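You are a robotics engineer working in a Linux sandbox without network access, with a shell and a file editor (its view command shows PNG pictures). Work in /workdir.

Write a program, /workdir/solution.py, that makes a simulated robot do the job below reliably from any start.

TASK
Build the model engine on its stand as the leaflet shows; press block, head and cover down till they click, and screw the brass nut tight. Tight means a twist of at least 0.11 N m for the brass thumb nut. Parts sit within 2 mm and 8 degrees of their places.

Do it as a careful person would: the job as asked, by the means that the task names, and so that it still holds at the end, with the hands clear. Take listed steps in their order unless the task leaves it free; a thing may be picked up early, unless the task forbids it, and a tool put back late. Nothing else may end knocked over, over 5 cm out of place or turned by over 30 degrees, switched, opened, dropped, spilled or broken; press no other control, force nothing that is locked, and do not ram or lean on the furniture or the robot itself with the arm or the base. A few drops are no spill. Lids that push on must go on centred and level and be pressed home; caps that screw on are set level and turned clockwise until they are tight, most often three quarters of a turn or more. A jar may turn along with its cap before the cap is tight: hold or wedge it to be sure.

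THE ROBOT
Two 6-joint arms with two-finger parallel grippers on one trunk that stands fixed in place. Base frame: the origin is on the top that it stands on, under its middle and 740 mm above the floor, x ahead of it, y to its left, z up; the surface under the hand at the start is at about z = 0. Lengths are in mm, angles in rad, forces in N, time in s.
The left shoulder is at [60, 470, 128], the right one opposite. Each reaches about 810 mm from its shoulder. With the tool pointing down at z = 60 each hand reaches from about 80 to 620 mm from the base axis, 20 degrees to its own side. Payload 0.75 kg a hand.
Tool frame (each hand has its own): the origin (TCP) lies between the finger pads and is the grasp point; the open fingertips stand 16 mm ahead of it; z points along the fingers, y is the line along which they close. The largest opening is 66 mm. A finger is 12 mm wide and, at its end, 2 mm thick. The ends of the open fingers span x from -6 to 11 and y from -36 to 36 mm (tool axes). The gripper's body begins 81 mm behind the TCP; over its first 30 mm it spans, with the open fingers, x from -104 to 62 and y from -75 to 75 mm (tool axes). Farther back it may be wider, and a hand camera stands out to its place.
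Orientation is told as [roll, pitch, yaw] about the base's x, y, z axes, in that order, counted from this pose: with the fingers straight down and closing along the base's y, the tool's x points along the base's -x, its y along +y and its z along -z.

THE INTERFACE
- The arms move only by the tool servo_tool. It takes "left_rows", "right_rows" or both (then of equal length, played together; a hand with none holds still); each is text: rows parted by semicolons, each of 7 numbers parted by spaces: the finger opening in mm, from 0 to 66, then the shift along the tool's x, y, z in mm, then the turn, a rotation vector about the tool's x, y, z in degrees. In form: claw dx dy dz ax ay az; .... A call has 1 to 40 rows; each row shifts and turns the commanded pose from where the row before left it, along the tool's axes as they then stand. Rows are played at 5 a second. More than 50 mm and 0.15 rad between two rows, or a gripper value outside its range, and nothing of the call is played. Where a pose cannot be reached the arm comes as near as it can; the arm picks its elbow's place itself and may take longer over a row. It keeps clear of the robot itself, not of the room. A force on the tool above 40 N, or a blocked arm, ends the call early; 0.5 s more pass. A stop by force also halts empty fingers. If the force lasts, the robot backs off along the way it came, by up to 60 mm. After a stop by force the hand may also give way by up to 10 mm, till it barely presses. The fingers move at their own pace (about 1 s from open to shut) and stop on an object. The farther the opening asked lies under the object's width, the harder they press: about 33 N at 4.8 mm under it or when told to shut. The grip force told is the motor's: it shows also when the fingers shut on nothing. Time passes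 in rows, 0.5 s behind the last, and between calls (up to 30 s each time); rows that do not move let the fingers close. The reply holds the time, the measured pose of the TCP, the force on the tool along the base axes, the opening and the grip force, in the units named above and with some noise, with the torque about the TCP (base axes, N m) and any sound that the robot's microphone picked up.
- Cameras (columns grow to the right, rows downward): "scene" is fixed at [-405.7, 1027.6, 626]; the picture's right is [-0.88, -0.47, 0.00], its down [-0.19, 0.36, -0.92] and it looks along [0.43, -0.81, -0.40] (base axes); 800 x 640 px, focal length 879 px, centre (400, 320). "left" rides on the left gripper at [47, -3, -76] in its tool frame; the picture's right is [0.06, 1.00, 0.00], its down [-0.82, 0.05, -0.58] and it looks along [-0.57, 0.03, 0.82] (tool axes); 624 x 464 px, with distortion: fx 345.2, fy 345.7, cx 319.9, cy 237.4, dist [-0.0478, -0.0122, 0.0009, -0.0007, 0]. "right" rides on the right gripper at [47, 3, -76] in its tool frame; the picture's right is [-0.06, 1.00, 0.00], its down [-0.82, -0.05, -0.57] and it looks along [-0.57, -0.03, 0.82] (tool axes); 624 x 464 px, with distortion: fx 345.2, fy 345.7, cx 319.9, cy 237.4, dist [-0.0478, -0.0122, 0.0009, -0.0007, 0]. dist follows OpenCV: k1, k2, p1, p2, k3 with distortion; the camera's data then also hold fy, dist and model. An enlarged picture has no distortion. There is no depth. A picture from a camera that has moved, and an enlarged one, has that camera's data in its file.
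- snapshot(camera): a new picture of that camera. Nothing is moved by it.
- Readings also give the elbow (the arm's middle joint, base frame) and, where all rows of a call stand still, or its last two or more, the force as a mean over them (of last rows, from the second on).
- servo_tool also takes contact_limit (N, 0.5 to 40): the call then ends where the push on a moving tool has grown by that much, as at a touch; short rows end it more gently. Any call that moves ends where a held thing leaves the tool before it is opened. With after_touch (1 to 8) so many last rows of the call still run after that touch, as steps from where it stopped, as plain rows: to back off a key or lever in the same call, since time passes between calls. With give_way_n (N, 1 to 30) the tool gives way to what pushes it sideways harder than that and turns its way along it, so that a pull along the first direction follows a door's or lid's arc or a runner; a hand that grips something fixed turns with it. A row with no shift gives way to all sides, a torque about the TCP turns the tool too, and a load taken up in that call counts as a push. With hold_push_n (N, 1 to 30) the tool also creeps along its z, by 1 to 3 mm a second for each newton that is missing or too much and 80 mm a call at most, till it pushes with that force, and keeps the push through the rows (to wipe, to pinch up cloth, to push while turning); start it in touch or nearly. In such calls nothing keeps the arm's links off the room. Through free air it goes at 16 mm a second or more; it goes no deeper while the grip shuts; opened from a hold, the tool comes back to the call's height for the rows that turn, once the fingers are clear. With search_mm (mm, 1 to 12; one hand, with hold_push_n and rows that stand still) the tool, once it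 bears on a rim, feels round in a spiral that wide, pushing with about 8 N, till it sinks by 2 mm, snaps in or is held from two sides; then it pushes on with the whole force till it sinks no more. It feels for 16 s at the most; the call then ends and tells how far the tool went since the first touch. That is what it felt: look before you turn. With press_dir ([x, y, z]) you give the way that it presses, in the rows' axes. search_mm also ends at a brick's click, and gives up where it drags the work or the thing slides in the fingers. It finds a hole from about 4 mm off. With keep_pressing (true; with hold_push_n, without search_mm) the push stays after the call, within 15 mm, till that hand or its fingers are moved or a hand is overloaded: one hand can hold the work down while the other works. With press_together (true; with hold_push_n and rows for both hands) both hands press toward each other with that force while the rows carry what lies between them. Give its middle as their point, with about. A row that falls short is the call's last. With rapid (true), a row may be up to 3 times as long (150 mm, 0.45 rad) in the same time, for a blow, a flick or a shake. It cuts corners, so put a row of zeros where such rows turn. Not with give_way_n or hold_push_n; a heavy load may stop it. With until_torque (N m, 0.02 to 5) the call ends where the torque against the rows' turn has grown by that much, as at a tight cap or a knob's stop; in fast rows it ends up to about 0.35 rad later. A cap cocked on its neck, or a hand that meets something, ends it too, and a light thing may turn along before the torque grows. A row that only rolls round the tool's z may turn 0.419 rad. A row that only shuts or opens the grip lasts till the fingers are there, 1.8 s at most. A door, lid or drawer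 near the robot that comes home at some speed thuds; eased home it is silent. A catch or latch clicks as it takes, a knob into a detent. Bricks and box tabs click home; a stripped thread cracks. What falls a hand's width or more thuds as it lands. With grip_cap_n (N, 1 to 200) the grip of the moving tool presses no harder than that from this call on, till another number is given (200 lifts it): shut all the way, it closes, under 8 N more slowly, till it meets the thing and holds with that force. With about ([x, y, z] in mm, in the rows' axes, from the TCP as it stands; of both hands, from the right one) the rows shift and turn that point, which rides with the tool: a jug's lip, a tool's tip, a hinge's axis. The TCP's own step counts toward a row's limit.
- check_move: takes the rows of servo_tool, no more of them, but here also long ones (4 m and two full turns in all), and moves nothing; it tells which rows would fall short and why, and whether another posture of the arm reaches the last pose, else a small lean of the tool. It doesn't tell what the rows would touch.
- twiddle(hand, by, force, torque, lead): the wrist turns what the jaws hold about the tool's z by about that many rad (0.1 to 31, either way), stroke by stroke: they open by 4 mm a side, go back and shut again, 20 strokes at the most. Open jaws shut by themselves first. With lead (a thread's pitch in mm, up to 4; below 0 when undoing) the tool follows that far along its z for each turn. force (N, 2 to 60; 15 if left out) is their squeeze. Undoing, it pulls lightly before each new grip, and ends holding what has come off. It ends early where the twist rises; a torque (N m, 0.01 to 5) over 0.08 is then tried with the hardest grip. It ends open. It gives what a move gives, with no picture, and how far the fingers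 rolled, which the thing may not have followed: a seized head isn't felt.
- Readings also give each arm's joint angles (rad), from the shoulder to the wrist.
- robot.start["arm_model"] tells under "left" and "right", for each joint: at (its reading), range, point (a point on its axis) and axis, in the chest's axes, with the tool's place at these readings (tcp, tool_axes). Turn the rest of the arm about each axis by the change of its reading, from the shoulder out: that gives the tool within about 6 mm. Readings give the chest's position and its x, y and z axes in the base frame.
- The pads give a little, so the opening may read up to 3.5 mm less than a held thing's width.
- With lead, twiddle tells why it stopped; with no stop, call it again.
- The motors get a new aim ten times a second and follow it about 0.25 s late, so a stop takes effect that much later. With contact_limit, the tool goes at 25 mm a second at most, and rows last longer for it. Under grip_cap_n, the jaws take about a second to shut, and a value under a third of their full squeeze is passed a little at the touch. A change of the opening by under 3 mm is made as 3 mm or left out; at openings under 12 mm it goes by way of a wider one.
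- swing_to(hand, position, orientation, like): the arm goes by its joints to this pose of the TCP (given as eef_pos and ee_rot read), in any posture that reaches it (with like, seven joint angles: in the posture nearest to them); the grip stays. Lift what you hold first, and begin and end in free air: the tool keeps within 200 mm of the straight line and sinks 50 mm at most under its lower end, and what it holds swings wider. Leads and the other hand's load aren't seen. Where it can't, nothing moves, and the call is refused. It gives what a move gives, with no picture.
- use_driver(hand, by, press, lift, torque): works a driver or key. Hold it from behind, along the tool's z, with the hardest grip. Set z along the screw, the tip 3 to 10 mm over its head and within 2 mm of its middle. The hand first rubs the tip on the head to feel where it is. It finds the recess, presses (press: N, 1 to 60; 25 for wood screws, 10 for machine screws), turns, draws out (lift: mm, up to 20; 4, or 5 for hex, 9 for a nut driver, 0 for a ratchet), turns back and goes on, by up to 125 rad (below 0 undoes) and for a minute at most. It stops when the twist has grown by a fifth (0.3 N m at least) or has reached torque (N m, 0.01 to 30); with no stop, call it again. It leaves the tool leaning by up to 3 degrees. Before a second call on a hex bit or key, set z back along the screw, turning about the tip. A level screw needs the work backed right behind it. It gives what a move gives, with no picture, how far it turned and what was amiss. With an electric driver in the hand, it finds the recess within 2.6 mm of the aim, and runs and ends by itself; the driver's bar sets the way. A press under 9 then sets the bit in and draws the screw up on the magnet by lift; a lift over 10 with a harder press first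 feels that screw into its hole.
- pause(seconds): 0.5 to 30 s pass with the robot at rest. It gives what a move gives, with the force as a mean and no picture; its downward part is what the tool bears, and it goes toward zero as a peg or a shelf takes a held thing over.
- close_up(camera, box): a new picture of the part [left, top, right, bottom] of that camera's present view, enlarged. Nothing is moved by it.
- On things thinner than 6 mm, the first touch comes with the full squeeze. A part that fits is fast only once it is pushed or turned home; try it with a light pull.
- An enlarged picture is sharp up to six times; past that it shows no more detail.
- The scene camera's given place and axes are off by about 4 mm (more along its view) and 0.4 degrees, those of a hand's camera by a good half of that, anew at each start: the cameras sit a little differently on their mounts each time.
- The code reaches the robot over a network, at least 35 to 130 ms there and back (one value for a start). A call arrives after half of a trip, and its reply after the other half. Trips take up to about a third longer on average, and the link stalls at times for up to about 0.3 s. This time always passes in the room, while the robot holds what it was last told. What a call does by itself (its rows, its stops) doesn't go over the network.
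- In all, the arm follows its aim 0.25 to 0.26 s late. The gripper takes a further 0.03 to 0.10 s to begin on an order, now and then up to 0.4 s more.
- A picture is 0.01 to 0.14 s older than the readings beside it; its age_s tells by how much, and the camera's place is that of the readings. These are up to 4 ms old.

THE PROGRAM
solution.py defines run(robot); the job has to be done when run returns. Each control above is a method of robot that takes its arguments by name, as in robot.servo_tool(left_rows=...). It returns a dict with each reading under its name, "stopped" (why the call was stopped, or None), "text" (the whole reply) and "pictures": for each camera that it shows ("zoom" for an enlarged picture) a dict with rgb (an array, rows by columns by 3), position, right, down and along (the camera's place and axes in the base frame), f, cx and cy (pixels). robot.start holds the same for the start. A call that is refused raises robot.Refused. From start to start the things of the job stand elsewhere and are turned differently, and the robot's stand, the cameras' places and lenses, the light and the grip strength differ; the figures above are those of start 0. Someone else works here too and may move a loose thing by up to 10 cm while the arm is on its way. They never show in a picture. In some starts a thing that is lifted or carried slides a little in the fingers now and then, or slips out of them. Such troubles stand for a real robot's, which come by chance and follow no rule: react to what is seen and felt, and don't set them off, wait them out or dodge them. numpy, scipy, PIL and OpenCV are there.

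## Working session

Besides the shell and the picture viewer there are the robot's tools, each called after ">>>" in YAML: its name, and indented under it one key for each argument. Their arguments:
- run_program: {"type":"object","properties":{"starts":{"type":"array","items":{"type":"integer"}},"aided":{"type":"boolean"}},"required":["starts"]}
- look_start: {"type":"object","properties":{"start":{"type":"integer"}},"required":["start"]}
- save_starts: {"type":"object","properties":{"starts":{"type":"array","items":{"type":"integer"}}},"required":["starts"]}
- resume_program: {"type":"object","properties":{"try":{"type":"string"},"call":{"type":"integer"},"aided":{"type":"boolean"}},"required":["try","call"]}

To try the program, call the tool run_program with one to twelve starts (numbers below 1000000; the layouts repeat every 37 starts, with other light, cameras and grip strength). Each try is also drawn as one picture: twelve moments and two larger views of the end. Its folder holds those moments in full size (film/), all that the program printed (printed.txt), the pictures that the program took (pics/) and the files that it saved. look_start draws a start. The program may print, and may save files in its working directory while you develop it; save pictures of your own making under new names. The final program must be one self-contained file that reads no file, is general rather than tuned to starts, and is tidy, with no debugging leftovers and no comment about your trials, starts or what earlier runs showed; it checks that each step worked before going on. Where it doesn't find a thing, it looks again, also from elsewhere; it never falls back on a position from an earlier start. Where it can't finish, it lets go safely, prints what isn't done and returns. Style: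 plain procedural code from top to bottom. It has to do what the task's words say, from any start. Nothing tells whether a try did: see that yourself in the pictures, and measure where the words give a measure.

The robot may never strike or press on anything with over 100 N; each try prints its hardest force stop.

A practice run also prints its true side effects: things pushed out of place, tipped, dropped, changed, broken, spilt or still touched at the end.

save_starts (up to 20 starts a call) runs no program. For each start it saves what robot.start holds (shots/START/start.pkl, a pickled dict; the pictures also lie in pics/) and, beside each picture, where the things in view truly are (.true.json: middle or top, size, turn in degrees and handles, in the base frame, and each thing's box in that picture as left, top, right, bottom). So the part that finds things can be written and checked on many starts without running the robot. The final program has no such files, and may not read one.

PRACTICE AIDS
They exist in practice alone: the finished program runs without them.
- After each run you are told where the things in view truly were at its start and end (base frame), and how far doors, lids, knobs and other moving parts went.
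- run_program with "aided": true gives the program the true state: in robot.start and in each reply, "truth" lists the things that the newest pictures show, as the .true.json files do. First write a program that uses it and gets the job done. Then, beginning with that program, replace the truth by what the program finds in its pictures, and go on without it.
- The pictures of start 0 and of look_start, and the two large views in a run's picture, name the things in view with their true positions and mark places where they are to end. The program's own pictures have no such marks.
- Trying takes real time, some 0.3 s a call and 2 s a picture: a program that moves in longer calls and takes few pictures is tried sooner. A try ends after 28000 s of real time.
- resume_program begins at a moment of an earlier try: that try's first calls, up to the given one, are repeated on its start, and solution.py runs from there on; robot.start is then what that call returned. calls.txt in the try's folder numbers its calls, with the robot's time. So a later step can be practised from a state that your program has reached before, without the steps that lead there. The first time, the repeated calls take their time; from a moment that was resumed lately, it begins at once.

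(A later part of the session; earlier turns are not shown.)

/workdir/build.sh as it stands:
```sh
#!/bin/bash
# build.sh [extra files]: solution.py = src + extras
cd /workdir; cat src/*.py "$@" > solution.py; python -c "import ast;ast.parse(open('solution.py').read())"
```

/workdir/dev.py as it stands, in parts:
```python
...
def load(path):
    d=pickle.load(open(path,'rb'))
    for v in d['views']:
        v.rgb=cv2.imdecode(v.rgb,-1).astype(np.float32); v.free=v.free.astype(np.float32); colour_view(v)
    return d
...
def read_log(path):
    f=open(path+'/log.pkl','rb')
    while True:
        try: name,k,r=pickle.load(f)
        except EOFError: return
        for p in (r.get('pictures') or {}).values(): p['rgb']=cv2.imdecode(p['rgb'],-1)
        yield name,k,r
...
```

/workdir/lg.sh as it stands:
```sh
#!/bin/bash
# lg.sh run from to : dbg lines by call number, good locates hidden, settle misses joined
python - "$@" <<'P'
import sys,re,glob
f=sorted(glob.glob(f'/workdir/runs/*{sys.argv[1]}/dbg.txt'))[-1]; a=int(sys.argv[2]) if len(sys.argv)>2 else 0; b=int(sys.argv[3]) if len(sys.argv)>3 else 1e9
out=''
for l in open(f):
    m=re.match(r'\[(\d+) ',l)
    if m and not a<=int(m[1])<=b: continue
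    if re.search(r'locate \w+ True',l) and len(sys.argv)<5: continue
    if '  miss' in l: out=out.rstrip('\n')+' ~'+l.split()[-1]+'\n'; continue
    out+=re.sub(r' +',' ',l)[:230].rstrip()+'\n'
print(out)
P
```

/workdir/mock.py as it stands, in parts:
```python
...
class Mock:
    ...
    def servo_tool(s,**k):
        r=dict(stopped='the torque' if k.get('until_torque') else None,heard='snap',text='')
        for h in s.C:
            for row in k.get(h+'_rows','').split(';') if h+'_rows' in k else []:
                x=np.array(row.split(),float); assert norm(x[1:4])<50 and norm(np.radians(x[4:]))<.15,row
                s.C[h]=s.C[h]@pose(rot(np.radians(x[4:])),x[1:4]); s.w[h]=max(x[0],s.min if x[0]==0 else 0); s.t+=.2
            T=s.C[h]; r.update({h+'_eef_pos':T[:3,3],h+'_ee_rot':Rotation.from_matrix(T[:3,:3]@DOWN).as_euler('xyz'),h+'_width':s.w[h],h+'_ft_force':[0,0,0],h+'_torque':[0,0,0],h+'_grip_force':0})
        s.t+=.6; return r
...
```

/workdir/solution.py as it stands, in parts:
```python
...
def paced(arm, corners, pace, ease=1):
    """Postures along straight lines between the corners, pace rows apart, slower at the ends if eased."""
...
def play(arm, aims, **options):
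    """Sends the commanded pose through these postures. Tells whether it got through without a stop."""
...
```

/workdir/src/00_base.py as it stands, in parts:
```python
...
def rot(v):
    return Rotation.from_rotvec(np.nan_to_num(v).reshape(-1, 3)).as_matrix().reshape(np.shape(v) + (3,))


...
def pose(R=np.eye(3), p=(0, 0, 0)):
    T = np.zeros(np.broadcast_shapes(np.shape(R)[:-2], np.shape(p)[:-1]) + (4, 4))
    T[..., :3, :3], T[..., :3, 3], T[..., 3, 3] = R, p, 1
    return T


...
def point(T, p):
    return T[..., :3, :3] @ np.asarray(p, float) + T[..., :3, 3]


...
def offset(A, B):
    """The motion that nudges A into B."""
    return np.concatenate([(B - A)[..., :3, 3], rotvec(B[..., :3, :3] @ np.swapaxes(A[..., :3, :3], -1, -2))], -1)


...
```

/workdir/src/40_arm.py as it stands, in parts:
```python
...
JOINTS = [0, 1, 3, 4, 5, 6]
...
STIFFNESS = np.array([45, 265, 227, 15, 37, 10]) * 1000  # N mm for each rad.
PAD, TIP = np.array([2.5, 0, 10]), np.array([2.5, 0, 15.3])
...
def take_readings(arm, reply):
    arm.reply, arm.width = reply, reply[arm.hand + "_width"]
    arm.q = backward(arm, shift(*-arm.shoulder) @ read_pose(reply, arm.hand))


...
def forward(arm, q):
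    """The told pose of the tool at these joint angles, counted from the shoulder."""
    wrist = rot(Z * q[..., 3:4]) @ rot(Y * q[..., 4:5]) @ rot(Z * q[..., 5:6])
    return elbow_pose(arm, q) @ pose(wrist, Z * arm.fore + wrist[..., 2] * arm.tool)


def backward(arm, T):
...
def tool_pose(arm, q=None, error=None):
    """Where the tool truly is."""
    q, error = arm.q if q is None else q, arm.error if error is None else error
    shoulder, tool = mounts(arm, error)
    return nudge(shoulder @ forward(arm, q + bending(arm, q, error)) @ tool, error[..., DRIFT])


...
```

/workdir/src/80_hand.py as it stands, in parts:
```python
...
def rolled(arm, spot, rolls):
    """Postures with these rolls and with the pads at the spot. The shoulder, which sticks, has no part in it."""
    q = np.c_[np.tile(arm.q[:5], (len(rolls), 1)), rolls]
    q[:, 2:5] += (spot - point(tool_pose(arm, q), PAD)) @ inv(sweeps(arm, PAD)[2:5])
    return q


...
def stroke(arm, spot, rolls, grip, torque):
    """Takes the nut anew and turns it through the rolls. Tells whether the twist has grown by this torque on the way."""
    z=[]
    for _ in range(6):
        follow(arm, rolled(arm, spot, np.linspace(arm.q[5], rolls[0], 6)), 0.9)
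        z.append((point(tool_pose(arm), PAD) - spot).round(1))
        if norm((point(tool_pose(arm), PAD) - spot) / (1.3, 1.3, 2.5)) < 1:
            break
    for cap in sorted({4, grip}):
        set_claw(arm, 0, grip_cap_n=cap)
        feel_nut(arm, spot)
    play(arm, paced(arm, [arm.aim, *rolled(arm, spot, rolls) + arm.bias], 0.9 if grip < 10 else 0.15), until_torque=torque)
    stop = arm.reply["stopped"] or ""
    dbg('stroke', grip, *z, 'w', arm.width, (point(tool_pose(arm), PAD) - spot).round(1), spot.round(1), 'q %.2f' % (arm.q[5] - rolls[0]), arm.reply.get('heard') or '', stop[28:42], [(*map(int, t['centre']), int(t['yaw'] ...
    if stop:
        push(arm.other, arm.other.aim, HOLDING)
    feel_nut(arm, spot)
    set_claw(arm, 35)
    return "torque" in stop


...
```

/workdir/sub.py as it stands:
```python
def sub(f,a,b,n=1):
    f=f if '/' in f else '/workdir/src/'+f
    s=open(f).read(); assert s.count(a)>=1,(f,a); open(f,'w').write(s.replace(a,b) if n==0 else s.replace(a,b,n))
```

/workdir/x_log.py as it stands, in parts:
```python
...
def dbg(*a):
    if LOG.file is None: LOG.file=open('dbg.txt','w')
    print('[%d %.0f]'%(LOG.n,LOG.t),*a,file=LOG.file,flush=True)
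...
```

```bash
cd /workdir
cat > jl.py <<'E'
import sys
exec(open('/workdir/dev.py').read())
run,hand,lo,hi=sys.argv[1],sys.argv[2],int(sys.argv[3]),int(sys.argv[4])
A,things=pickle.load(open(f'runs/{run}/state927.pkl','rb')); a=A[hand=='right']; C=forward(a,a.aim)
np.set_printoptions(precision=1)
for n,(name,k,r) in enumerate(read_log('runs/'+run),927):
    if name!='servo_tool': continue
    take_readings(a,r); mv=0
    if hand+'_rows' in k:
        for row in k[hand+'_rows'].split(';'):
            x=np.array(row.split(),float); C=C@pose(rot(np.radians(x[4:])),x[1:4]); mv+=abs(x[1:]).sum()
    if r['stopped']: C=forward(a,a.q)
    if lo<=n<=hi and hand+'_rows' in k:
        aim=backward(a,C); J=np.array([offset(forward(a,a.q),forward(a,a.q+1e-4*e))/1e-4 for e in np.eye(6)])
        tau=-J@np.r_[r[hand+'_ft_force'],np.array(r[hand+'_torque'])*1000]
        qj=np.array(r[hand+'_joint angles'])[JOINTS]
        print(n,'M' if mv else '.',k[hand+'_rows'][:2],'aim',aim[[1,2,4]]*1e3,'q',qj[[1,2,4]]*1e3,'qp',a.q[[1,2,4]]*1e3,'q+tau/K-aim',(qj+tau/STIFFNESS-aim)[[1,2,4]]*1e3,'z %.1f'%point(tool_pose(a),PAD)[2])
E
python jl.py 034_start10 left 1022 1076
```

```text
1022 . 35 aim [ 565.   849.3 1601.7] q [ 579.  822. 1621.] qp [ 577.5  826.2 1617.3] q+tau/K-aim [  6.1 -46.  -64.6] z 176.2
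1023 M 35 aim [ 565.   835.3 1612.8] q [ 579.  813. 1623.] qp [ 578.3  816.4 1620.1] q+tau/K-aim [ 18.8 -12.4  52.7] z 178.8
1024 . 0. aim [ 565.   835.3 1612.8] q [ 579.  813. 1625.] qp [ 579.5  814.5 1623.5] q+tau/K-aim [ 19.1 -17.5  18.7] z 178.7
1025 . 0. aim [ 565.   835.3 1612.8] q [ 579.  813. 1625.] qp [ 579.5  814.5 1623.5] q+tau/K-aim [ 16.5 -19.7  15. ] z 178.7
1026 M 0. aim [ 573.4  834.4 1614.3] q [ 588.  806. 1630.] qp [ 587.   808.4 1626.5] q+tau/K-aim [ 18.5 -25.8  19.1] z 176.6
1027 . 35 aim [ 573.4  834.4 1614.3] q [ 588.  806. 1630.] qp [ 587.8  807.1 1627.5] q+tau/K-aim [ 13.7 -32.3  -4.3] z 176.5
1028 M 35 aim [ 573.4  817.1 1628.3] q [ 588.  792. 1641.] qp [ 588.2  793.8 1638.8] q+tau/K-aim [ 14.9 -25.7   8.2] z 180.3
1029 . 0. aim [ 573.4  817.1 1628.3] q [ 590.  791. 1644.] qp [ 588.8  792.1 1643. ] q+tau/K-aim [ 15.3 -39.3 -62.1] z 180.4
1030 . 0. aim [ 573.4  817.1 1628.3] q [ 590.  791. 1644.] qp [ 589.3  791.2 1643.3] q+tau/K-aim [ 15.8 -38.1 -56.6] z 180.4
1031 M 0. aim [ 583.3  818.3 1628.5] q [ 597.  791. 1644.] qp [ 597.9  787.6 1645.3] q+tau/K-aim [ 16.1 -38.6 -66.8] z 177.0
1032 . 35 aim [ 583.3  818.3 1628.5] q [ 597.  791. 1644.] qp [ 598.1  787.6 1645.2] q+tau/K-aim [ 18.1 -23.3  21.5] z 176.9
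1033 M 35 aim [ 583.3  800.  1643.8] q [ 600.  766. 1662.] qp [ 597.7  770.2 1657.9] q+tau/K-aim [ 20.5 -28.9  34.2] z 182.3
1034 M 35 aim [ 583.3  808.7 1639.8] q [ 600.  777. 1660.] qp [ 600.7  775.6 1660.6] q+tau/K-aim [ 11.  -46.2 -49.3] z 179.0
1035 . 0. aim [ 583.3  808.7 1639.8] q [ 602.  771. 1662.] qp [ 602.3  770.5 1662.4] q+tau/K-aim [ 23.5 -31.4  40.2] z 179.7
1036 . 0. aim [ 583.3  808.7 1639.8] q [ 602.  771. 1662.] qp [ 602.3  770.6 1662.4] q+tau/K-aim [ 22.  -33.3  34.1] z 179.7
1037 M 0. aim [ 596.2  799.6 1644.8] q [ 614.  761. 1667.] qp [ 613.4  762.5 1664.8] q+tau/K-aim [ 21.6 -43.1 -21.7] z 176.4
1038 . 35 aim [ 596.2  799.6 1644.8] q [ 616.  759. 1669.] qp [ 615.1  758.9 1668.4] q+tau/K-aim [ 17.2 -48.1 -16.4] z 176.5
1039 M 35 aim [ 596.2  774.1 1665.9] q [ 616.  742. 1682.] qp [ 616.6  740.5 1682.8] q+tau/K-aim [ 17.3 -37.7  -7.9] z 181.1
1040 M 35 aim [ 596.2  779.2 1664.9] q [ 618.  747. 1679.] qp [ 615.1  751.3 1676.2] q+tau/K-aim [ 22.1 -28.6  37.8] z 178.7
1041 . 0. aim [ 596.2  779.2 1664.9] q [ 616.  747. 1684.] qp [ 617.2  747.  1683.1] q+tau/K-aim [ 19.8 -32.4  14.6] z 178.9
1042 . 0. aim [ 596.2  779.2 1664.9] q [ 616.  747. 1682.] qp [ 617.5  746.5 1683.3] q+tau/K-aim [ 21.7 -29.3  25.9] z 178.9
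1043 M 0. aim [ 611.4  774.  1666.9] q [ 637.  731. 1689.] qp [ 636.6  732.3 1688.7] q+tau/K-aim [ 34.  -31.5  62.8] z 173.1
1044 . 35 aim [ 611.4  774.  1666.9] q [ 637.  731. 1686.] qp [ 637.9  730.3 1687.6] q+tau/K-aim [ 29.5 -34.7  55.6] z 173.0
1045 M 35 aim [ 611.4  734.8 1698.5] q [ 641.  696. 1719.] qp [ 640.9  696.3 1717.4] q+tau/K-aim [ 29.  -38.2  27.8] z 181.4
1046 M 35 aim [ 611.4  738.3 1698.8] q [ 641.  689. 1724.] qp [ 640.5  690.4 1723.2] q+tau/K-aim [ 35.4 -37.4  80.5] z 183.4
1047 M 35 aim [ 611.4  743.  1696.1] q [ 641.  696. 1719.] qp [ 640.6  696.5 1717.7] q+tau/K-aim [ 36.6 -32.7  89.1] z 181.5
1048 M 35 aim [ 611.4  745.  1695.5] q [ 641.  707. 1712.] qp [ 640.7  708.  1711.9] q+tau/K-aim [ 36.6 -20.2 107.5] z 178.0
1049 . 0. aim [ 611.4  745.  1695.5] q [ 641.  709. 1714.] qp [ 638.8  711.1 1712.4] q+tau/K-aim [ 25.3 -49.9 -56.4] z 178.1
1050 . 0. aim [ 611.4  745.  1695.5] q [ 641.  707. 1716.] qp [ 639.5  709.5 1713.3] q+tau/K-aim [ 29.1 -37.8  22.8] z 178.2
1051 M 0. aim [ 633.4  743.6 1695.5] q [ 661.  698. 1717.] qp [ 662.5  695.2 1719. ] q+tau/K-aim [ 45.  -20.7 115.6] z 170.4
1052 . 35 aim [ 633.4  743.6 1695.5] q [ 660.  695. 1723.] qp [ 658.9  694.9 1723.1] q+tau/K-aim [ 20.4 -61.6 -36.7] z 172.3
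1053 M 35 aim [ 633.4  706.2 1724.6] q [ 658.  665. 1747.] qp [ 658.1  665.3 1746.5] q+tau/K-aim [ 16.4 -56.  -44.5] z 181.4
1054 . 0. aim [ 633.4  706.2 1724.6] q [ 660.  667. 1744.] qp [ 657.3  669.6 1741.3] q+tau/K-aim [ 30.  -32.4  50.3] z 180.6
1055 . 0. aim [ 633.4  706.2 1724.6] q [ 660.  667. 1744.] qp [ 657.3  669.6 1741.3] q+tau/K-aim [ 33.1 -31.   45.4] z 180.6
1056 M 0. aim [ 651.2  713.4 1717.9] q [ 682.  660. 1747.] qp [ 681.3  661.4 1745.4] q+tau/K-aim [ 50.  -29.1 113. ] z 170.3
1057 . 35 aim [ 651.2  713.4 1717.9] q [ 679.  667. 1740.] qp [ 676.2  670.5 1737.1] q+tau/K-aim [ 41.5 -25.8 105.3] z 170.4
1058 M 35 aim [ 651.2  676.6 1746.5] q [ 679.  621. 1777.] qp [ 679.6  621.6 1776.7] q+tau/K-aim [ 26.8 -58.   15.4] z 182.8
1059 M 35 aim [ 651.2  681.  1745.1] q [ 681.  627. 1770.] qp [ 681.7  624.6 1771.6] q+tau/K-aim [ 36.3 -41.7  84.1] z 180.9
1060 . 0. aim [ 651.2  681.  1745.1] q [ 679.  628. 1773.] qp [ 678.9  630.6 1772.4] q+tau/K-aim [ 32.2 -59.8 -41.4] z 180.6
1061 . 0. aim [ 651.2  681.  1745.1] q [ 681.  628. 1773.] qp [ 678.9  630.6 1772.4] q+tau/K-aim [ 34.6 -58.2 -31.1] z 180.6
1062 M 0. aim [ 672.8  682.8 1743.7] q [ 703.  620. 1780.] qp [ 704.6  618.2 1780. ] q+tau/K-aim [ 32.7 -65.    8.6] z 170.7
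1063 . 35 aim [ 672.8  682.8 1743.7] q [ 703.  618. 1780.] qp [ 704.4  618.4 1779.7] q+tau/K-aim [ 30.  -69.8  -1.5] z 170.7
1064 M 35 aim [ 672.8  633.9 1781.6] q [ 705.  572. 1813.] qp [ 704.6  573.2 1812.3] q+tau/K-aim [ 38.2 -53.2  68.6] z 183.6
1065 M 35 aim [ 672.8  643.3 1776.8] q [ 705.  585. 1808.] qp [ 702.5  590.4 1804.1] q+tau/K-aim [ 26.5 -65.3   7.2] z 179.8
1066 . 0. aim [ 672.8  643.3 1776.8] q [ 707.  588. 1806.] qp [ 705.9  587.8 1805. ] q+tau/K-aim [ 48.5 -32.9 129.7] z 178.8
1067 . 0. aim [ 672.8  643.3 1776.8] q [ 705.  588. 1805.] qp [ 705.9  587.8 1805. ] q+tau/K-aim [ 45.4 -34.9 119.1] z 178.8
1068 M 0. aim [ 699.8  638.  1777.7] q [ 728.  574. 1813.] qp [ 726.8  576.8 1810.5] q+tau/K-aim [ 50.7 -39.9 111.2] z 171.0
1069 . 35 aim [ 699.8  638.  1777.7] q [ 726.  576. 1813.] qp [ 725.5  579.6 1810.5] q+tau/K-aim [ 22.1 -76.2 -55.6] z 170.9
1070 M 35 aim [ 699.8  599.3 1805.7] q [ 749.  532. 1843.] qp [ 750.4  527.7 1844.1] q+tau/K-aim [ 41.7 -77.4  -5. ] z 172.5
1071 M 35 aim [ 699.8  560.2 1835.1] q [ 742.  485. 1876.] qp [ 739.9  490.8 1871.4] q+tau/K-aim [ 33.4 -89.5 -33.9] z 188.5
1072 M 35 aim [ 699.8  588.8 1816.8] q [ 749.  532. 1843.] qp [ 747.2  535.1 1842.2] q+tau/K-aim [ 45.2 -53.2  77.1] z 172.2
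1073 M 35 aim [ 699.8  566.8 1831.2] q [ 744.  485. 1876.] qp [ 741.7  489.5 1872.2] q+tau/K-aim [ 40.4 -89.1   2.8] z 188.0
1074 M 35 aim [ 699.8  588.2 1818. ] q [ 747.  504. 1859.] qp [ 745.3  509.1 1856.5] q+tau/K-aim [ 55.5 -70.6 109.7] z 180.5
1075 . 0. aim [ 699.8  588.2 1818. ] q [ 747.  499. 1868.] qp [ 746.2  502.3 1865.2] q+tau/K-aim [  44.7 -102.3  -44.7] z 182.0
1076 . 0. aim [ 699.8  588.2 1818. ] q [ 747.  499. 1868.] qp [ 746.2  502.3 1865.2] q+tau/K-aim [  44.7 -102.   -42.2] z 182.0
```

```bash
cd /workdir && cat > e1.py <<'E'
from sub import sub
sub('80_hand.py','''    play(arm, paced(arm, [arm.aim, *rolled(arm, spot, rolls) + arm.bias], 0.9 if grip < 10 else 0.15), until_torque=torque)
''','''    aims = rolled(arm, spot, rolls) + arm.bias
    aims[:, :2] = arm.aim[:2]
    play(arm, paced(arm, [arm.aim, *aims], 0.9 if grip < 10 else 0.15), until_torque=torque)
''')
E
python e1.py; cat > x_exp.py <<'E'
TRIES=1
_stroke=stroke
def stroke(arm,*a):
    r=_stroke(arm,*a)
    if any('cleaner' in t['name'] and t['centre'][2]<0 for t in LOG.robot.truth): raise RuntimeError('broken')
    return r
def EXP(arm,spot,short):
    mid=short.mean(); long=mid+np.linspace(-1.05,1.05,8)
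    for c in range(6):
        dbg('CYCLE',c)
        stroke(arm,spot,short[::-1]*.5+mid*.5,200,1.0)
        stroke(arm,spot,long[::-1],4,1.0); stroke(arm,spot,mid+(long[::-1]-mid)*(.3+.1*c),4,1.0)
        for k in range(5):
            if stroke(arm,spot,long,4,.05) and stroke(arm,spot,short,200,.18): break
E
./build.sh x_log.py x_try.py x_exp.py; echo "UNTIL=''; RESUME='/workdir/runs/020_start10/state927.pkl'" >> solution.py
```

```text
(no output)
```

>>> resume_program:
  try: "020_start10"
  call: 927
  aided: true

```text
start 10: the program ran to its end; ended at 1368 s after 38 calls; force stops 0; side effects: none; picture: runs/035_start10/film.png
truly, at the start (base frame, mm): crankshaft middle [285.0, 223.0, 34.0], turned -90.0 degrees; piston middle [212.0, 327.0, 23.0], turned -114.0 degrees; piston middle [212.0, 242.0, 36.0], turned -90.0 degrees; piston middle [162.0, 119.0, 23.0], turned -4.0 degrees; piston middle [455.0, 246.0, 22.0], turned -141.0 degrees; camshaft middle [258.0, -208.0, 25.0], turned -90.0 degrees; camshaft middle [308.0, -208.0, 25.0], turned -90.0 degrees; spark plug boot middle [353.0, -188.0, 23.0], turned -142.0 degrees; spark plug boot middle [474.0, -298.0, 13.0], turned 30.0 degrees; spark plug boot middle [225.0, -202.0, 23.0], turned -122.0 degrees; spark plug boot middle [212.0, -312.0, 23.0], turned 96.0 degrees; air cleaner middle [382.0, -275.0, 17.0], turned 169.0 degrees; cylinder block middle [390.0, 223.0, 48.0], turned -90.0 degrees; cylinder head middle [411.0, 45.0, 39.0], turned -90.0 degrees; cam cover middle [420.0, -135.0, 24.0], turned -90.0 degrees; brass thumb nut middle [355.0, -68.0, 17.0], turned 9.0 degrees
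truly, at the end (base frame, mm): crankshaft middle [248.0, 6.0, 68.0], turned -90.0 degrees; camshaft middle [234.0, -2.0, 167.0], turned -90.0 degrees; spark plug boot middle [248.0, 48.0, 189.0], turned 169.0 degrees; spark plug boot middle [248.0, -36.0, 189.0], turned 87.0 degrees; spark plug boot middle [248.0, -8.0, 189.0], turned -169.0 degrees; spark plug boot middle [248.0, 20.0, 189.0], turned -26.0 degrees; air cleaner middle [305.0, 5.0, 171.0], turned -89.0 degrees; cylinder block middle [248.0, 6.0, 106.0], turned -90.0 degrees; cylinder head middle [271.0, 6.0, 163.0], turned -90.0 degrees; cam cover middle [248.0, 6.0, 172.0], turned -90.0 degrees; brass thumb nut middle [306.0, 5.0, 189.0], turned -13.0 degrees; engine project board middle [320.0, 5.0, 20.0], turned -90.0 degrees
Not fitted: nut
The nut is not tight.
```

```bash
cd /workdir; ./lg.sh $(ls runs | tail -1) 975 | cut -c1-200 | sed 's/\[1[67][0-9], 8[0-9], -1[67][0-9], -2[0-9]\]//' | head -90
```

```text
(no output)
```

```bash
cd /workdir && sed -i 's/^TRIES=1/TRIES=2/' x_exp.py && ./build.sh x_log.py x_try.py x_exp.py; echo "UNTIL=''; RESUME='/workdir/runs/020_start10/state927.pkl'" >> solution.py; grep -n "^TRIES" solution.py
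```

```text
1971:TRIES=99
1997:TRIES=2
```

>>> resume_program:
  try: "020_start10"
  call: 927
  aided: true

```text
start 10: the program ran to its end; ended at 1731 s after 185 calls; force stops 0; side effects: motor filter broken; motor stand is still touched; picture: runs/036_start10/film.png
truly, at the start (base frame, mm): crankshaft middle [285.0, 223.0, 34.0], turned -90.0 degrees; piston middle [212.0, 327.0, 23.0], turned -114.0 degrees; piston middle [212.0, 242.0, 36.0], turned -90.0 degrees; piston middle [162.0, 119.0, 23.0], turned -4.0 degrees; piston middle [455.0, 246.0, 22.0], turned -141.0 degrees; camshaft middle [258.0, -208.0, 25.0], turned -90.0 degrees; camshaft middle [308.0, -208.0, 25.0], turned -90.0 degrees; spark plug boot middle [353.0, -188.0, 23.0], turned -142.0 degrees; spark plug boot middle [474.0, -298.0, 13.0], turned 30.0 degrees; spark plug boot middle [225.0, -202.0, 23.0], turned -122.0 degrees; spark plug boot middle [212.0, -312.0, 23.0], turned 96.0 degrees; air cleaner middle [382.0, -275.0, 17.0], turned 169.0 degrees; cylinder block middle [390.0, 223.0, 48.0], turned -90.0 degrees; cylinder head middle [411.0, 45.0, 39.0], turned -90.0 degrees; cam cover middle [420.0, -135.0, 24.0], turned -90.0 degrees; brass thumb nut middle [355.0, -68.0, 17.0], turned 9.0 degrees
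truly, at the end (base frame, mm): crankshaft middle [252.0, -4.0, 68.0], turned -89.0 degrees; camshaft middle [237.0, -12.0, 167.0], turned -90.0 degrees; spark plug boot middle [251.0, 38.0, 189.0], turned 170.0 degrees; spark plug boot middle [252.0, -45.0, 189.0], turned 87.0 degrees; spark plug boot middle [251.0, -18.0, 189.0], turned -169.0 degrees; spark plug boot middle [252.0, 10.0, 189.0], turned -25.0 degrees; air cleaner middle [-9055.0, 13046.0, -60733.0], turned -89.0 degrees; cylinder block middle [252.0, -4.0, 106.0], turned -89.0 degrees; cylinder head middle [274.0, -4.0, 163.0], turned -89.0 degrees; cam cover middle [252.0, -4.0, 172.0], turned -89.0 degrees; brass thumb nut middle [310.0, -3.0, 185.0], turned -62.0 degrees; engine stand middle [267.0, -4.0, 76.0], turned -89.0 degrees; engine project board middle [321.0, 3.0, 20.0], turned -90.0 degrees; engine leaflet middle [588.0, -12.0, 133.0], turned -90.0 degrees
CRASH
```

```bash
cd /workdir; ./lg.sh $(ls runs | tail -1) 975 | cut -c1-200 | sed 's/\[1[67][0-9], 8[0-9], -1[67][0-9], -2[0-9]\]//' | head -90
```

```text
 ~3.28 ~2.25 ~2.49 ~1.26 ~1.62 ~1.19 ~1.65 ~1.12
[995 1419] stroke 4 [ 0.8 0.5 -0.5] w 25.4 [ 1.4 -0.3 2. ] [ 0.1 -13.8 180.5] q 2.10 [(306, 4, 189, 168)]  33.4
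[1004 1437] stroke 4 [0.9 0.5 3.1] [1. 0.8 3.8] [1.6 1. 1.3] [ 0.1 -0.6 0. ] w 25.4 [-0.3 0.7 0.7] [ 0.8 -13.6 180.5] q 2.09 [(306, 3, 189, 47)]  34.4
[1010 1454] stroke 4 [-0.9 -0.2 1.5] w 25.2 [1.4 0. 0.6] [ 1.2 -13.3 180.5] q 2.09 [(307, 3, 189, -74)]  35.1
[1018 1474] stroke 4 [0.7 1.2 3.8] [0.2 1.5 2. ] [0.5 1.5 0.3] [ 0.6 -0.7 0.2] w 25.2 [ 0.3 -0. 1.3] [ 1.9 -12.8 180.5] q 2.09 [(307, 2, 188, 166)]  34.1
[1023 1487] stroke 4 [0.6 0.2 0.5] w 25.2 [ 0.6 0.2 -0.4] [ 2.3 -12.7 180.5] q 2.09 [(307, 2, 188, 46)]  35.3
[1029 1504] stroke 4 [ 1.2 -0.1 5.5] [-0.7 -0.1 1.3] w 25.2 [ 0.4 -0.5 0.9] [ 2.5 -12.4 180.5] q 2.09 [(307, 2, 188, -74)]  35.2
[1034 1521] stroke 4 [-1. -0.1 0.3] w 25.2 [0.6 0. 1.8] [ 2.5 -12.6 180.5] q 2.09 [(307, 2, 188, 166)]  34.8
[1039 1534] stroke 4 [-0.7 -0.4 -0.3] w 25.2 [0.9 0.3 2.2] [ 2.9 -12.4 180.5] q 2.09 [(308, 1, 187, 47)]  34.7
[1046 1551] stroke 4 [1. 0.3 3. ] [ 1.4 0.6 -0.7] [ 0.5 -0. -0.6] w 25.2 [ 0.7 -0.2 3.7] [ 3.3 -11.9 180.5] q 2.09 [(308, 1, 187, -74)]  36.4
[1056 1573] stroke 4 [-0.1 0.8 2.5] [0.3 0.9 2.5] [-0.7 0.3 2.3] [-0.6 0.3 2.5] [0.2 0.6 2.7] [0.5 0.6 1.4] w 25.2 [ 0.6 -0.2 0.4] [ 3.7 -11.8 180.5] q 2.09 [(308, 1, 187, 167)]  3
[1061 1586] stroke 4 [-0.5 -0.6 1.4] w 25.2 [ 0.9 -0.3 0.4] [ 4. -11.7 180.5] q 2.09 [(308, 1, 187, 47)]  36.8
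[1066 1603] stroke 4 [ 0.2 0. -1.3] w 25.2 [0.6 0.4 2.4] [ 4.2 -11.6 180.5] q 2.09 [(309, 0, 186, -72)]  36.5
[1074 1622] stroke 4 [ 0.1 -0.3 3.1] [ 0.8 -0. 3.4] [1.6 0.5 1.8] [0.1 0.8 1.1] w 25.0 [ 0.5 -0.2 0.8] [ 4.4 -11.1 180.5] q 2.10 [(309, 0, 186, 166)]  35.6
[1079 1639] stroke 4 [-0.3 0.8 1.4] w 24.0 [ 1.5 -0.9 4.2] [ 4.4 -11.1 180.5] q 1.95 ): the held th [(309, 0, 186, 64)]  2.8
[1085 1657] stroke 4 [-0.1 0. -0. ] w 25.2 [-0.3 1.7 0.6] [ 4.8 -11.3 180.5] q 2.09 [(309, -1, 185, -44)]  27.1
[1092 1676] stroke 4 [ 0.5 -0.9 -1.7] [-0. -1.2 2. ] [0.2 0.8 0.7] w 25.2 [ 0.9 0.2 -0.8] [ 5.6 -10.5 180.5] q 2.09 [(309, -2, 185, -164)]  26.3
[1098 1692] stroke 4 [0.2 0.1 2.7] [ 0.8 0.7 -1.1] w 25.4 [-0.1 -0.1 -0.2] [ 6.3 -10.1 180.5] q 2.10 [(309, -2, 185, 75)]  28.0
[1106 1712] stroke 4 [-0.1 0.2 2.6] [-0.3 0.2 2.7] [0.3 0.3 3.3] [0.3 0.3 1.7] w 25.2 [-0.4 0.2 -0.8] [ 6.8 -10.2 180.5] q 2.09 [(309, -3, 185, -43)]  28.2
[1111 1730] stroke 4 [-0.1 -1. -0.9] w 25.9 [-0.3 0.6 -1.8] [ 7.3 -10.2 180.5] q 2.09 crash [(309, -3, 185, -62)]  27.3
[1112 1731] CRASH Traceback (most recent call last):
 File "solution.py", line 1992, in run
 try: _run(Logged(robot))
 ~~~~^^^^^^^^^^^^^^^
 File "solution.py", line 1923, in run
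 tight = persist(4, tighten, arms)
 File "solution.py", line 1970, in persist
 return _persist(min(tries,TRIES),work,arms,*d)
 File "solution.py", line 1904, in persist
 if work(arms, *details):
 ~~~~^^^^^^^^^^^^^^^^
 File "solution.py", line 1888, in tighten
 tight = screw(arms, nut)
 File "solution.py", line 1787, in screw
 seated = stroke(arm, spot, long, 4, 0.05) or count > 19
 ~~~~~~^^^^^^^^^^^^^^^^^^^^^^^^^^
 File "solution.py", line 2001, in stroke
 if any('cleaner' in t['name'] and t['centre'][2]<0 for t in LOG.robot.truth): raise RuntimeError('broken')
 ^^^^^^^^^^^^^^^^^^^^^^^^^^^^
RuntimeError: broken

[1112 1731] END cpu 10
```

```bash
cd /workdir && cat > ct2.py <<'E'
import pickle,sys
for run in sys.argv[1:]:
    f=open(f'runs/{run}_start10/log.pkl','rb'); n=926; tot=0; ly=None; out=[]; on=False
    while True:
        try: name,k,r=pickle.load(f)
        except EOFError: break
        n+=1
        if 'crash' in (r.get('heard') or ''): out.append('CRASH'); txt=r['text']
        for t in r.get('truth') or []:
            if 'nut' in t['name']:
                z=t['centre'][2]
                if not (183<z<190): tot=0; ly=None; out=[]; continue
                if ly is None: out.append(('y0',t['yaw']))
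                else:
                    d=(ly-t['yaw']+90)%360-90; tot+=d
                    if abs(d)>1: out.append((n,int(tot),int(z),t['tilt']))
                ly=t['yaw']
    print(run,out[:4],'...',[o for o in out if o=='CRASH' or o[1]>1700][:16])
print(txt)
E
python ct2.py 022 026 030 031 032 033 034 036; ls runs/036_start10 | grep -v "^[cs][0-9]"; tail -5 runs/036_start10/calls.txt | cut -c1-300
```

```text
022 [('y0', -159.0), (992, 150, 189, 0), (998, 301, 189, 0), (1007, 450, 188, 0)] ... [(1065, 1800, 185, 0), (1072, 1951, 185, 0), (1082, 2096, 185, 0), (1091, 2103, 185, 0)]
026 [('y0', -145.0), (995, 137, 189, 0), (1001, 269, 189, 0), (1006, 407, 188, 0)] ... [(1060, 1737, 186, 0), (1065, 1873, 185, 0), (1071, 2010, 185, 0), (1076, 2046, 185, 0)]
030 [('y0', -77.0), (985, 127, 189, 0), (988, 129, 189, 0), (990, 267, 189, 0)] ... [(1048, 1742, 186, 0), (1053, 1839, 185, 0), (1139, 1859, 185, 0), (1151, 1862, 185, 0)]
031 [('y0', 162.0), (994, 120, 189, 0), (1000, 240, 189, 0), (1006, 358, 188, 0)] ... [(1078, 1798, 185, 0), (1084, 1919, 185, 0), (1090, 2038, 185, 0), (1096, 2046, 185, 0)]
032 [('y0', -24.0), (1000, 155, 189, 0), (1005, 303, 189, 0), (1008, 306, 189, 0)] ... [(1056, 1759, 186, 0), (1059, 1764, 186, 0), (1061, 1904, 185, 0), (1066, 2035, 185, 0), (1071, 2149, 185, 0), (1077, 2156, 185, 0), (1082, 2158, 185, 0), (1088, 2120, 185, 0), (1091, 2151, 185, 0), (1092, 2109, 185, 0), (1093, 2150, 185, 0), (1095, 2157, 185, 0), (1103, 2155, 185, 0), (1105, 2188, 185, 0), (1109, 2210, 185, 0), (1113, 2218, 185, 1)]
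033 [('y0', -60.0), (999, 102, 189, 0), (1005, 224, 189, 0), (1018, 344, 189, 0)] ... [(1140, 1799, 185, 0), (1147, 1919, 185, 0), (1155, 2039, 185, 0), 'CRASH', (1163, 2156, 185, 0), (1169, 2252, 184, 0), (1170, 2250, 184, 0), (1171, 2243, 184, 0), (1175, 2267, 184, 0), (1177, 2264, 184, 0), (1181, 2275, 184, 0), (1189, 2278, 184, 0), (1201, 2279, 184, 0), (1203, 2292, 184, 0), (1204, 2288, 184, 0), (1205, 2282, 184, 0)]
034 [('y0', -15.0), (995, 118, 189, 0), (1002, 238, 189, 0), (1008, 358, 189, 0)] ... [(1117, 1812, 185, 0), (1123, 1918, 185, 0), (1127, 1920, 185, 0), (1129, 2039, 185, 0), 'CRASH', (1136, 2139, 185, 0)]
036 [('y0', -80.0), (995, 112, 189, 0), (1002, 114, 189, 0), (1004, 233, 189, 0)] ... [(1085, 1764, 185, 0), (1092, 1884, 185, 0), (1098, 2005, 185, 0), (1106, 2123, 185, 0), 'CRASH', (1111, 2142, 185, 0)]
t: 1729.9
left_eef_pos: [301.3, -12.4, 200.0]
left_ee_rot: [0.11, -0.087, -2.136]
left_ft_force: [4.6, -10.9, 5.4]
left_torque: [0.26, 0.08, 0.06]
left_width: 25.9
left_grip_force: 4.9
left_joint angles: [1.1, 0.592, 0.0, 0.799, 0.017, 1.613, -1.03]
left_elbow: [158.1, 276.9, 343.7]
right_eef_pos: [292.2, -93.3, 46.7]
right_ee_rot: [0.084, 0.627, -1.143]
right_ft_force: [-1.2, 2.9, 27.3]
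right_torque: [0.15, 0.33, -0.12]
right_width: 12.0
right_grip_force: 0.0
right_joint angles: [0.782, 0.288, 0.0, 1.972, 0.866, 0.75, 1.337]
right_elbow: [160.9, -370.1, 398.9]
left joints allow a turn about the tool's z of: [1.92, -4.014]
chest position: [0.1, 0.1, 128.1]
chest axes: [[1.0, 0.0, 0.0003], [0.0, 1.0, -0.0001], [-0.0003, 0.0001, 1.0]]
heard: crash
calls.txt
dbg.txt
film
film.png
log.pkl
pics
printed.txt
solution.py
state927.pkl
state974.pkl
1108 1718.3 s servo_tool
1109 1720.5 s servo_tool
1110 1721.5 s servo_tool
1111 1729.9 s servo_tool
1112 1731.0 s servo_tool
```

```bash
cd /workdir && cat > ct3.py <<'E'
import pickle,sys
for run in sys.argv[1:]:
    f=open(f'runs/{run}_start10/log.pkl','rb'); n=926; tot=0; ly=None; out=[]
    while True:
        try: name,k,r=pickle.load(f)
        except EOFError: break
        n+=1
        for t in r.get('truth') or []:
            if 'nut' in t['name']:
                z=t['centre'][2]
                if not (183<z<191): tot=0; ly=None; out=[]; continue
                if ly is not None: tot+=(ly-t['yaw']+90)%360-90
                ly=t['yaw']
                if name=='servo_tool' and 30<r['left_width']<60 or 30<r.get('right_width',0)<60:
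                    a,b=t['foot_top_z']; lo=max(z-.5,a+6.5-.5,b-6.5-.5); hi=min(z+.5,a+7,b-6)
                    if not out or out[-1][0]<tot-30: out.append((int(tot),lo,hi))
                    else: out[-1]=(int(tot),lo,hi)
    print(run,' '.join('%d:%.2f'%(t,lo+t/450-189) for t,lo,hi in out))
E
python ct3.py 022 026 030 031 032 033 034 036
```

```text
022 1:0.00 154:0.34 304:0.18 455:0.51 604:0.34 755:0.18 904:0.51 1054:0.34 1204:0.18 1354:0.51 1505:0.34 1654:0.18 1805:0.51 1954:0.34 2105:0.18 2258:0.52
026 0:0.00 133:0.30 270:0.10 402:0.39 540:0.20 673:-0.00 809:0.30 944:0.10 1078:0.40 1214:0.20 1333:0.46 1463:0.25 1600:0.06 1732:0.35 1870:0.16 2006:0.46 2143:0.26 2179:0.34
030 0:0.00 127:0.28 267:0.09 399:0.39 534:0.19 669:-0.01 801:0.28 938:0.08 1072:0.38 1208:0.18 1351:0.00 1478:0.28 1599:0.05 1742:0.37 1862:0.14
031 0:0.00 119:-0.24 240:0.03 358:-0.20 479:0.06 598:-0.17 720:0.10 840:-0.13 959:0.13 1079:-0.10 1198:0.16 1319:-0.07 1439:0.20 1558:-0.04 1678:-0.27 1798:-0.00 1919:-0.24 2058:0.07
032 0:0.00 155:0.34 303:0.17 451:0.00 600:0.33 752:0.17 902:0.00 1042:0.32 1165:0.09 1312:0.42 1469:0.26 1622:0.10 1759:0.41 1904:0.23 2035:0.02 2157:0.29 2230:0.46
033 0:0.00 102:0.23 224:-0.00 344:0.26 464:0.03 584:0.30 704:0.06 824:0.33 944:0.10 1064:0.36 1184:0.13 1304:0.40 1341:-0.02 1463:0.25 1582:0.02 1691:0.26 1799:-0.00 1919:0.26 2039:0.03 2156:0.29 2272:0.05 2324:0.16 2360:0.24 2389:0.31
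034 0:0.00 118:0.26 238:0.03 358:0.30 479:0.06 598:0.33 718:0.10 838:0.36 958:0.13 1078:0.40 1199:0.16 1318:-0.07 1438:0.20 1557:-0.04 1678:0.23 1811:0.02 1918:0.26 2039:0.03 2140:0.76
036 0:0.00 112:0.25 233:0.02 354:0.29 474:0.05 594:0.32 714:0.09 834:0.35 953:0.12 1074:0.39 1193:0.15 1313:0.42 1432:0.18 1554:-0.05 1656:0.18 1764:0.42 1884:0.19 2005:-0.04 2142:0.26
```

```bash
cd /workdir
cat > solution.py <<'E'
import numpy as np
def run(robot):
    f=open('dbg.txt','w')
    def say(tag,r):
        T={t['name']:t for t in r.get('truth',[])}
        g=lambda nm:[(t['centre'][2],t['foot_top_z'][0],t['yaw']) for t in T.values() if nm in t['name']]
        print(tag,r['left_width'],r['left_grip_force'],r['left_ft_force'][2],r['left_torque'],r['left_joint angles'][6],r.get('heard') or '',(r['stopped'] or '')[28:42],g('nut'),g('cleaner'),file=f,flush=True)
        return 'crash' in (r.get('heard') or '')
    still='0 0 0 0 0 0 0'
    say('grip',robot.servo_tool(left_rows=';'.join([still]*4),grip_cap_n=200))
    for k in range(60):
        if say(k,robot.servo_tool(left_rows=';'.join(['0 0 0 0 0 0 1']*2+[still]*3),about=[2.5,0,10])): break
    for k in range(5): say(k,robot.servo_tool(left_rows=';'.join(['0 0 0 0 0 0 5']*2+[still]*3),about=[2.5,0,10]))
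E
```

```text
(no output)
```

>>> resume_program:
  try: "036_start10"
  call: 1110
  aided: true

```text
start 10: the program ran to its end; ended at 1796 s after 48 calls; force stops 0; side effects: motor filter broken; motor stand is still touched; motor nut is still touched; picture: runs/037_start10/film.png
truly, at the start (base frame, mm): crankshaft middle [285.0, 223.0, 34.0], turned -90.0 degrees; piston middle [212.0, 327.0, 23.0], turned -114.0 degrees; piston middle [212.0, 242.0, 36.0], turned -90.0 degrees; piston middle [162.0, 119.0, 23.0], turned -4.0 degrees; piston middle [455.0, 246.0, 22.0], turned -141.0 degrees; camshaft middle [258.0, -208.0, 25.0], turned -90.0 degrees; camshaft middle [308.0, -208.0, 25.0], turned -90.0 degrees; spark plug boot middle [353.0, -188.0, 23.0], turned -142.0 degrees; spark plug boot middle [474.0, -298.0, 13.0], turned 30.0 degrees; spark plug boot middle [225.0, -202.0, 23.0], turned -122.0 degrees; spark plug boot middle [212.0, -312.0, 23.0], turned 96.0 degrees; air cleaner middle [382.0, -275.0, 17.0], turned 169.0 degrees; cylinder block middle [390.0, 223.0, 48.0], turned -90.0 degrees; cylinder head middle [411.0, 45.0, 39.0], turned -90.0 degrees; cam cover middle [420.0, -135.0, 24.0], turned -90.0 degrees; brass thumb nut middle [355.0, -68.0, 17.0], turned 9.0 degrees
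truly, at the end (base frame, mm): crankshaft middle [252.0, -4.0, 68.0], turned -89.0 degrees; camshaft middle [238.0, -12.0, 167.0], turned -90.0 degrees; spark plug boot middle [252.0, 37.0, 189.0], turned 170.0 degrees; spark plug boot middle [253.0, -46.0, 189.0], turned 87.0 degrees; spark plug boot middle [252.0, -18.0, 189.0], turned -169.0 degrees; spark plug boot middle [252.0, 10.0, 189.0], turned -25.0 degrees; air cleaner middle [-9055.0, 13046.0, -60733.0], turned -88.0 degrees; cylinder block middle [252.0, -5.0, 106.0], turned -89.0 degrees; cylinder head middle [275.0, -4.0, 163.0], turned -89.0 degrees; cam cover middle [252.0, -5.0, 172.0], turned -89.0 degrees; brass thumb nut middle [310.0, -4.0, 184.0], turned -157.0 degrees; engine stand middle [267.0, -4.0, 76.0], turned -89.0 degrees; engine project board middle [321.0, 3.0, 20.0], turned -90.0 degrees; engine leaflet middle [588.0, -12.0, 133.0], turned -90.0 degrees
```

```bash
cd /workdir; cat runs/$(ls runs | tail -1)/dbg.txt | tr -d '(),' | sed 's/\.0\b//g'
```

```text
grip 24.5 30.4 5.9 [0.25 0.16 0] 1.061   [185 178 -44] [171 164 -88]
0 24.5 30 0.3 [-0.11 0.1 0.05] 1.04   [185 178 -45] [171 164 -88]
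1 24.5 30.3 5.8 [0.41 0.11 0.06] 0.998   [185 178 -48] [171 164 -88]
2 24.5 30.3 0.7 [-0.07 0.1 -0.02] 0.967   [185 178 -50] [171 164 -88]
3 24.5 29.9 0.1 [-0.06 0.09 0.04] 0.934   [185 178 -52] [171 164 -88]
4 24.5 30.1 1.3 [0.31 0.09 0.05] 0.901   [185 178 -54] [171 164 -88]
5 24.5 30.5 -6.4 [-0.27 -0.24 0.07] 0.862   [185 178 -59] [171 164 -87]
6 24.5 30.7 -1.1 [-0.22 0.02 0.03] 0.833   [185 178 -57] [171 164 -88]
7 24.2 30.1 -0.1 [-0.28 -0.03 0.04] 0.796   [185 178 -59] [171 164 -88]
8 24.2 30 -0.1 [0.23 0.03 0.06] 0.761   [185 178 -61] [171 164 -88]
9 24.2 29.8 0.4 [-0.14 0 0.04] 0.724   [185 178 -64] [171 164 -88]
10 24.2 30.5 1.2 [-0.01 0.21 0] 0.693   [185 178 -65] [171 164 -88]
11 24.2 30 -0.1 [-0.12 0.12 0.07] 0.653   [185 178 -68] [171 164 -88]
12 24.2 30.6 -0.2 [-0.06 0.11 0.07] 0.627   [185 178 -69] [171 164 -88]
13 24.2 30.1 0.1 [-0.05 0.16 0.08] 0.588   [185 178 -71] [171 164 -88]
14 24.2 30.1 0.3 [-0.29 0.03 0.12] 0.553   [185 178 -73] [171 164 -88]
15 24.2 30 -0.9 [0.06 0.12 0.1] 0.522   [185 178 -75] [171 164 -88]
16 24.2 30.5 0.6 [0.04 0.16 0.11] 0.49   [185 178 -77] [171 164 -88]
17 24.2 29.6 -0.7 [0.04 0.13 0.11] 0.456   [185 178 -79] [171 164 -88]
18 24.2 30.2 0.2 [-0.32 -0.04 0.16] 0.424   [185 178 -81] [171 164 -88]
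19 24.2 30.4 -0.1 [0.02 0.16 0.14] 0.387   [185 178 -83] [171 164 -88]
20 24.2 30.3 -1 [-0.32 -0.12 0.19] 0.356   [185 178 -84] [171 164 -88]
21 24.2 29.6 0.4 [-0.3 -0.04 0.2] 0.325   [185 178 -86] [171 164 -88]
22 24.2 30.3 0.4 [-0.14 -0.05 0.22] 0.293   [185 178 -88] [171 164 -88]
23 24.2 29.8 0.2 [0.04 0.09 0.27] 0.258   [185 178 -90] [171 164 -88]
24 24.2 30.2 0 [0.01 0.05 0.27] 0.229   [185 178 -91] [171 164 -88]
25 24.2 30.3 -0.3 [-0.02 0.03 0.29] 0.192   [185 178 -93] [171 164 -88]
26 24.2 30.6 -0.4 [-0.07 0.06 0.3] 0.159   [185 178 -94] [171 164 -88]
27 24.2 30.6 0.2 [-0.08 0.11 0.31] 0.122   [185 178 -96] [171 164 -88]
28 24.5 30.5 -0.2 [-0.32 -0.01 0.35] 0.091   [185 178 -98] [171 164 -88]
29 24.5 30.4 -2.3 [-0.37 0.09 0.31] 0.061   [185 178 -99] [171 164 -88]
30 24.5 30.5 -0.1 [-0.04 0.12 0.34] 0.023   [185 178 -101] [171 164 -88]
31 24.5 31 0 [-0.05 0.05 0.35] -0.012   [185 178 -103] [171 164 -88]
32 24.5 30.1 -0.3 [-0.13 0.02 0.39] -0.04   [185 178 -103] [171 164 -88]
33 24.5 30.7 -0.2 [-0.07 0.09 0.37] -0.08   [185 178 -105] [171 164 -88]
34 24.7 31.2 -0.1 [-0.08 0.09 0.36] -0.115   [185 178 -105] [171 164 -88]
35 24.7 31.4 -0.5 [-0.1 0.16 0.32] -0.154   [185 178 -106] [171 164 -88]
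36 24.7 31.7 0.4 [-0.08 0.1 0.31] -0.187   [185 178 -106] [171 164 -88]
37 24.7 32.2 -0.2 [-0.1 0.05 0.25] -0.229   [185 178 -106] [171 164 -88]
38 25 31.4 1.6 [-0.09 0.15 0.21] -0.265   [185 178 -107] [171 164 -88]
39 25 31.7 -0.1 [-0.27 -0.01 0.21] -0.304   [185 178 -107] [171 164 -88]
40 24.7 31.8 -4.1 [-0.3 0.01 0.18] -0.34   [185 178 -107] [171 164 -88]
41 24.7 31.5 -1.8 [-0.29 0.02 0.06] -0.389 crash  [185 178 -108] [-60733 -60740 -88]
0 24.7 31.6 -0.2 [-0.22 -0.01 0.05] -0.565   [185 178 -118] [-60733 -60740 -88]
1 24.7 31.8 3.4 [0.01 0.23 0.02] -0.738   [185 178 -128] [-60733 -60740 -88]
2 24.7 32 -6 [-0.32 -0.01 0.02] -0.913   [185 178 -137] [-60733 -60740 -88]
3 24.7 31.7 9.7 [0.37 0.43 0.04] -1.082   [184 178 -147] [-60733 -60740 -88]
4 24.7 31.7 6 [0.21 0.23 0.05] -1.262   [184 178 -157] [-60733 -60740 -88]
```

```bash
cd /workdir
cat > solution.py <<'E'
import numpy as np
from scipy.spatial.transform import Rotation
def run(robot):
    f=open('dbg.txt','w'); rng=np.random.default_rng(0)
    def tw(r): return float(np.array(r['left_torque'])@Rotation.from_euler('xyz',r['left_ee_rot']).as_matrix()[:,2])
    def yaw(r,nm='nut'): return [int(t['yaw']) for t in r['truth'] if nm in t['name']]
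    def go(claw,deg,n=2,**k):
        r=robot.servo_tool(left_rows=';'.join([f'{claw} 0 0 0 0 0 {deg/n}']*n),about=[2.5,0,10],**k)
        if r.get('heard') or r['stopped']: print('HEARD',r.get('heard'),r['stopped'],claw,deg,yaw(r),file=f,flush=True)
        if 'crash' in (r.get('heard') or ''): raise StopIteration
        return r
    try:
      for c in range(14):
        go(0,0,grip_cap_n=4); r=go(0,0,3,grip_cap_n=200); out=[]
        if c:
            r=go(0,2); out.append('re %d:%.2f'%(yaw(r)[0],tw(r)))
            go(0,-rng.uniform(30,45),8)
        t=.04
        for k in range(12):
            r=go(0,np.degrees((.26-t)/1.1),3); t=tw(r); out.append('%d:%.2f'%(yaw(r)[0],t))
            if t>.2: break
        out+=['%.2f'%tw(go(0,0)) for _ in range(3)]
        go(35,0,3); r=robot.pause(seconds=4); q=r['left_joint angles'][6]
        print(c,'q %.2f'%q,*out,yaw(r),yaw(r,'boot'),file=f,flush=True)
        go(35,np.degrees(q-rng.uniform(-.9,.3)),12)
    except StopIteration: pass
E
```

```text
(no output)
```

>>> resume_program:
  try: "036_start10"
  call: 1110
  aided: true

```text
start 10: the program ran to its end; ended at 1744 s after 14 calls; force stops 0; side effects: motor filter broken; motor stand is still touched; motor nut is still touched; picture: runs/038_start10/film.png
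truly, at the start (base frame, mm): crankshaft middle [285.0, 223.0, 34.0], turned -90.0 degrees; piston middle [212.0, 327.0, 23.0], turned -114.0 degrees; piston middle [212.0, 242.0, 36.0], turned -90.0 degrees; piston middle [162.0, 119.0, 23.0], turned -4.0 degrees; piston middle [455.0, 246.0, 22.0], turned -141.0 degrees; camshaft middle [258.0, -208.0, 25.0], turned -90.0 degrees; camshaft middle [308.0, -208.0, 25.0], turned -90.0 degrees; spark plug boot middle [353.0, -188.0, 23.0], turned -142.0 degrees; spark plug boot middle [474.0, -298.0, 13.0], turned 30.0 degrees; spark plug boot middle [225.0, -202.0, 23.0], turned -122.0 degrees; spark plug boot middle [212.0, -312.0, 23.0], turned 96.0 degrees; air cleaner middle [382.0, -275.0, 17.0], turned 169.0 degrees; cylinder block middle [390.0, 223.0, 48.0], turned -90.0 degrees; cylinder head middle [411.0, 45.0, 39.0], turned -90.0 degrees; cam cover middle [420.0, -135.0, 24.0], turned -90.0 degrees; brass thumb nut middle [355.0, -68.0, 17.0], turned 9.0 degrees
truly, at the end (base frame, mm): crankshaft middle [252.0, -4.0, 68.0], turned -89.0 degrees; camshaft middle [237.0, -12.0, 167.0], turned -89.0 degrees; camshaft middle [266.0, -11.0, 167.0], turned -89.0 degrees; spark plug boot middle [251.0, 38.0, 189.0], turned 170.0 degrees; spark plug boot middle [252.0, -46.0, 189.0], turned 87.0 degrees; spark plug boot middle [252.0, -18.0, 189.0], turned -169.0 degrees; spark plug boot middle [252.0, 10.0, 189.0], turned -25.0 degrees; air cleaner middle [-9055.0, 13046.0, -60733.0], turned -88.0 degrees; cylinder block middle [252.0, -4.0, 106.0], turned -89.0 degrees; cylinder head middle [274.0, -4.0, 163.0], turned -89.0 degrees; cam cover middle [252.0, -4.0, 172.0], turned -89.0 degrees; brass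 thumb nut middle [310.0, -4.0, 186.0], turned -82.0 degrees; engine stand middle [267.0, -4.0, 76.0], turned -89.0 degrees; engine project board middle [321.0, 3.0, 20.0], turned -90.0 degrees; engine leaflet middle [588.0, -12.0, 133.0], turned -90.0 degrees
```

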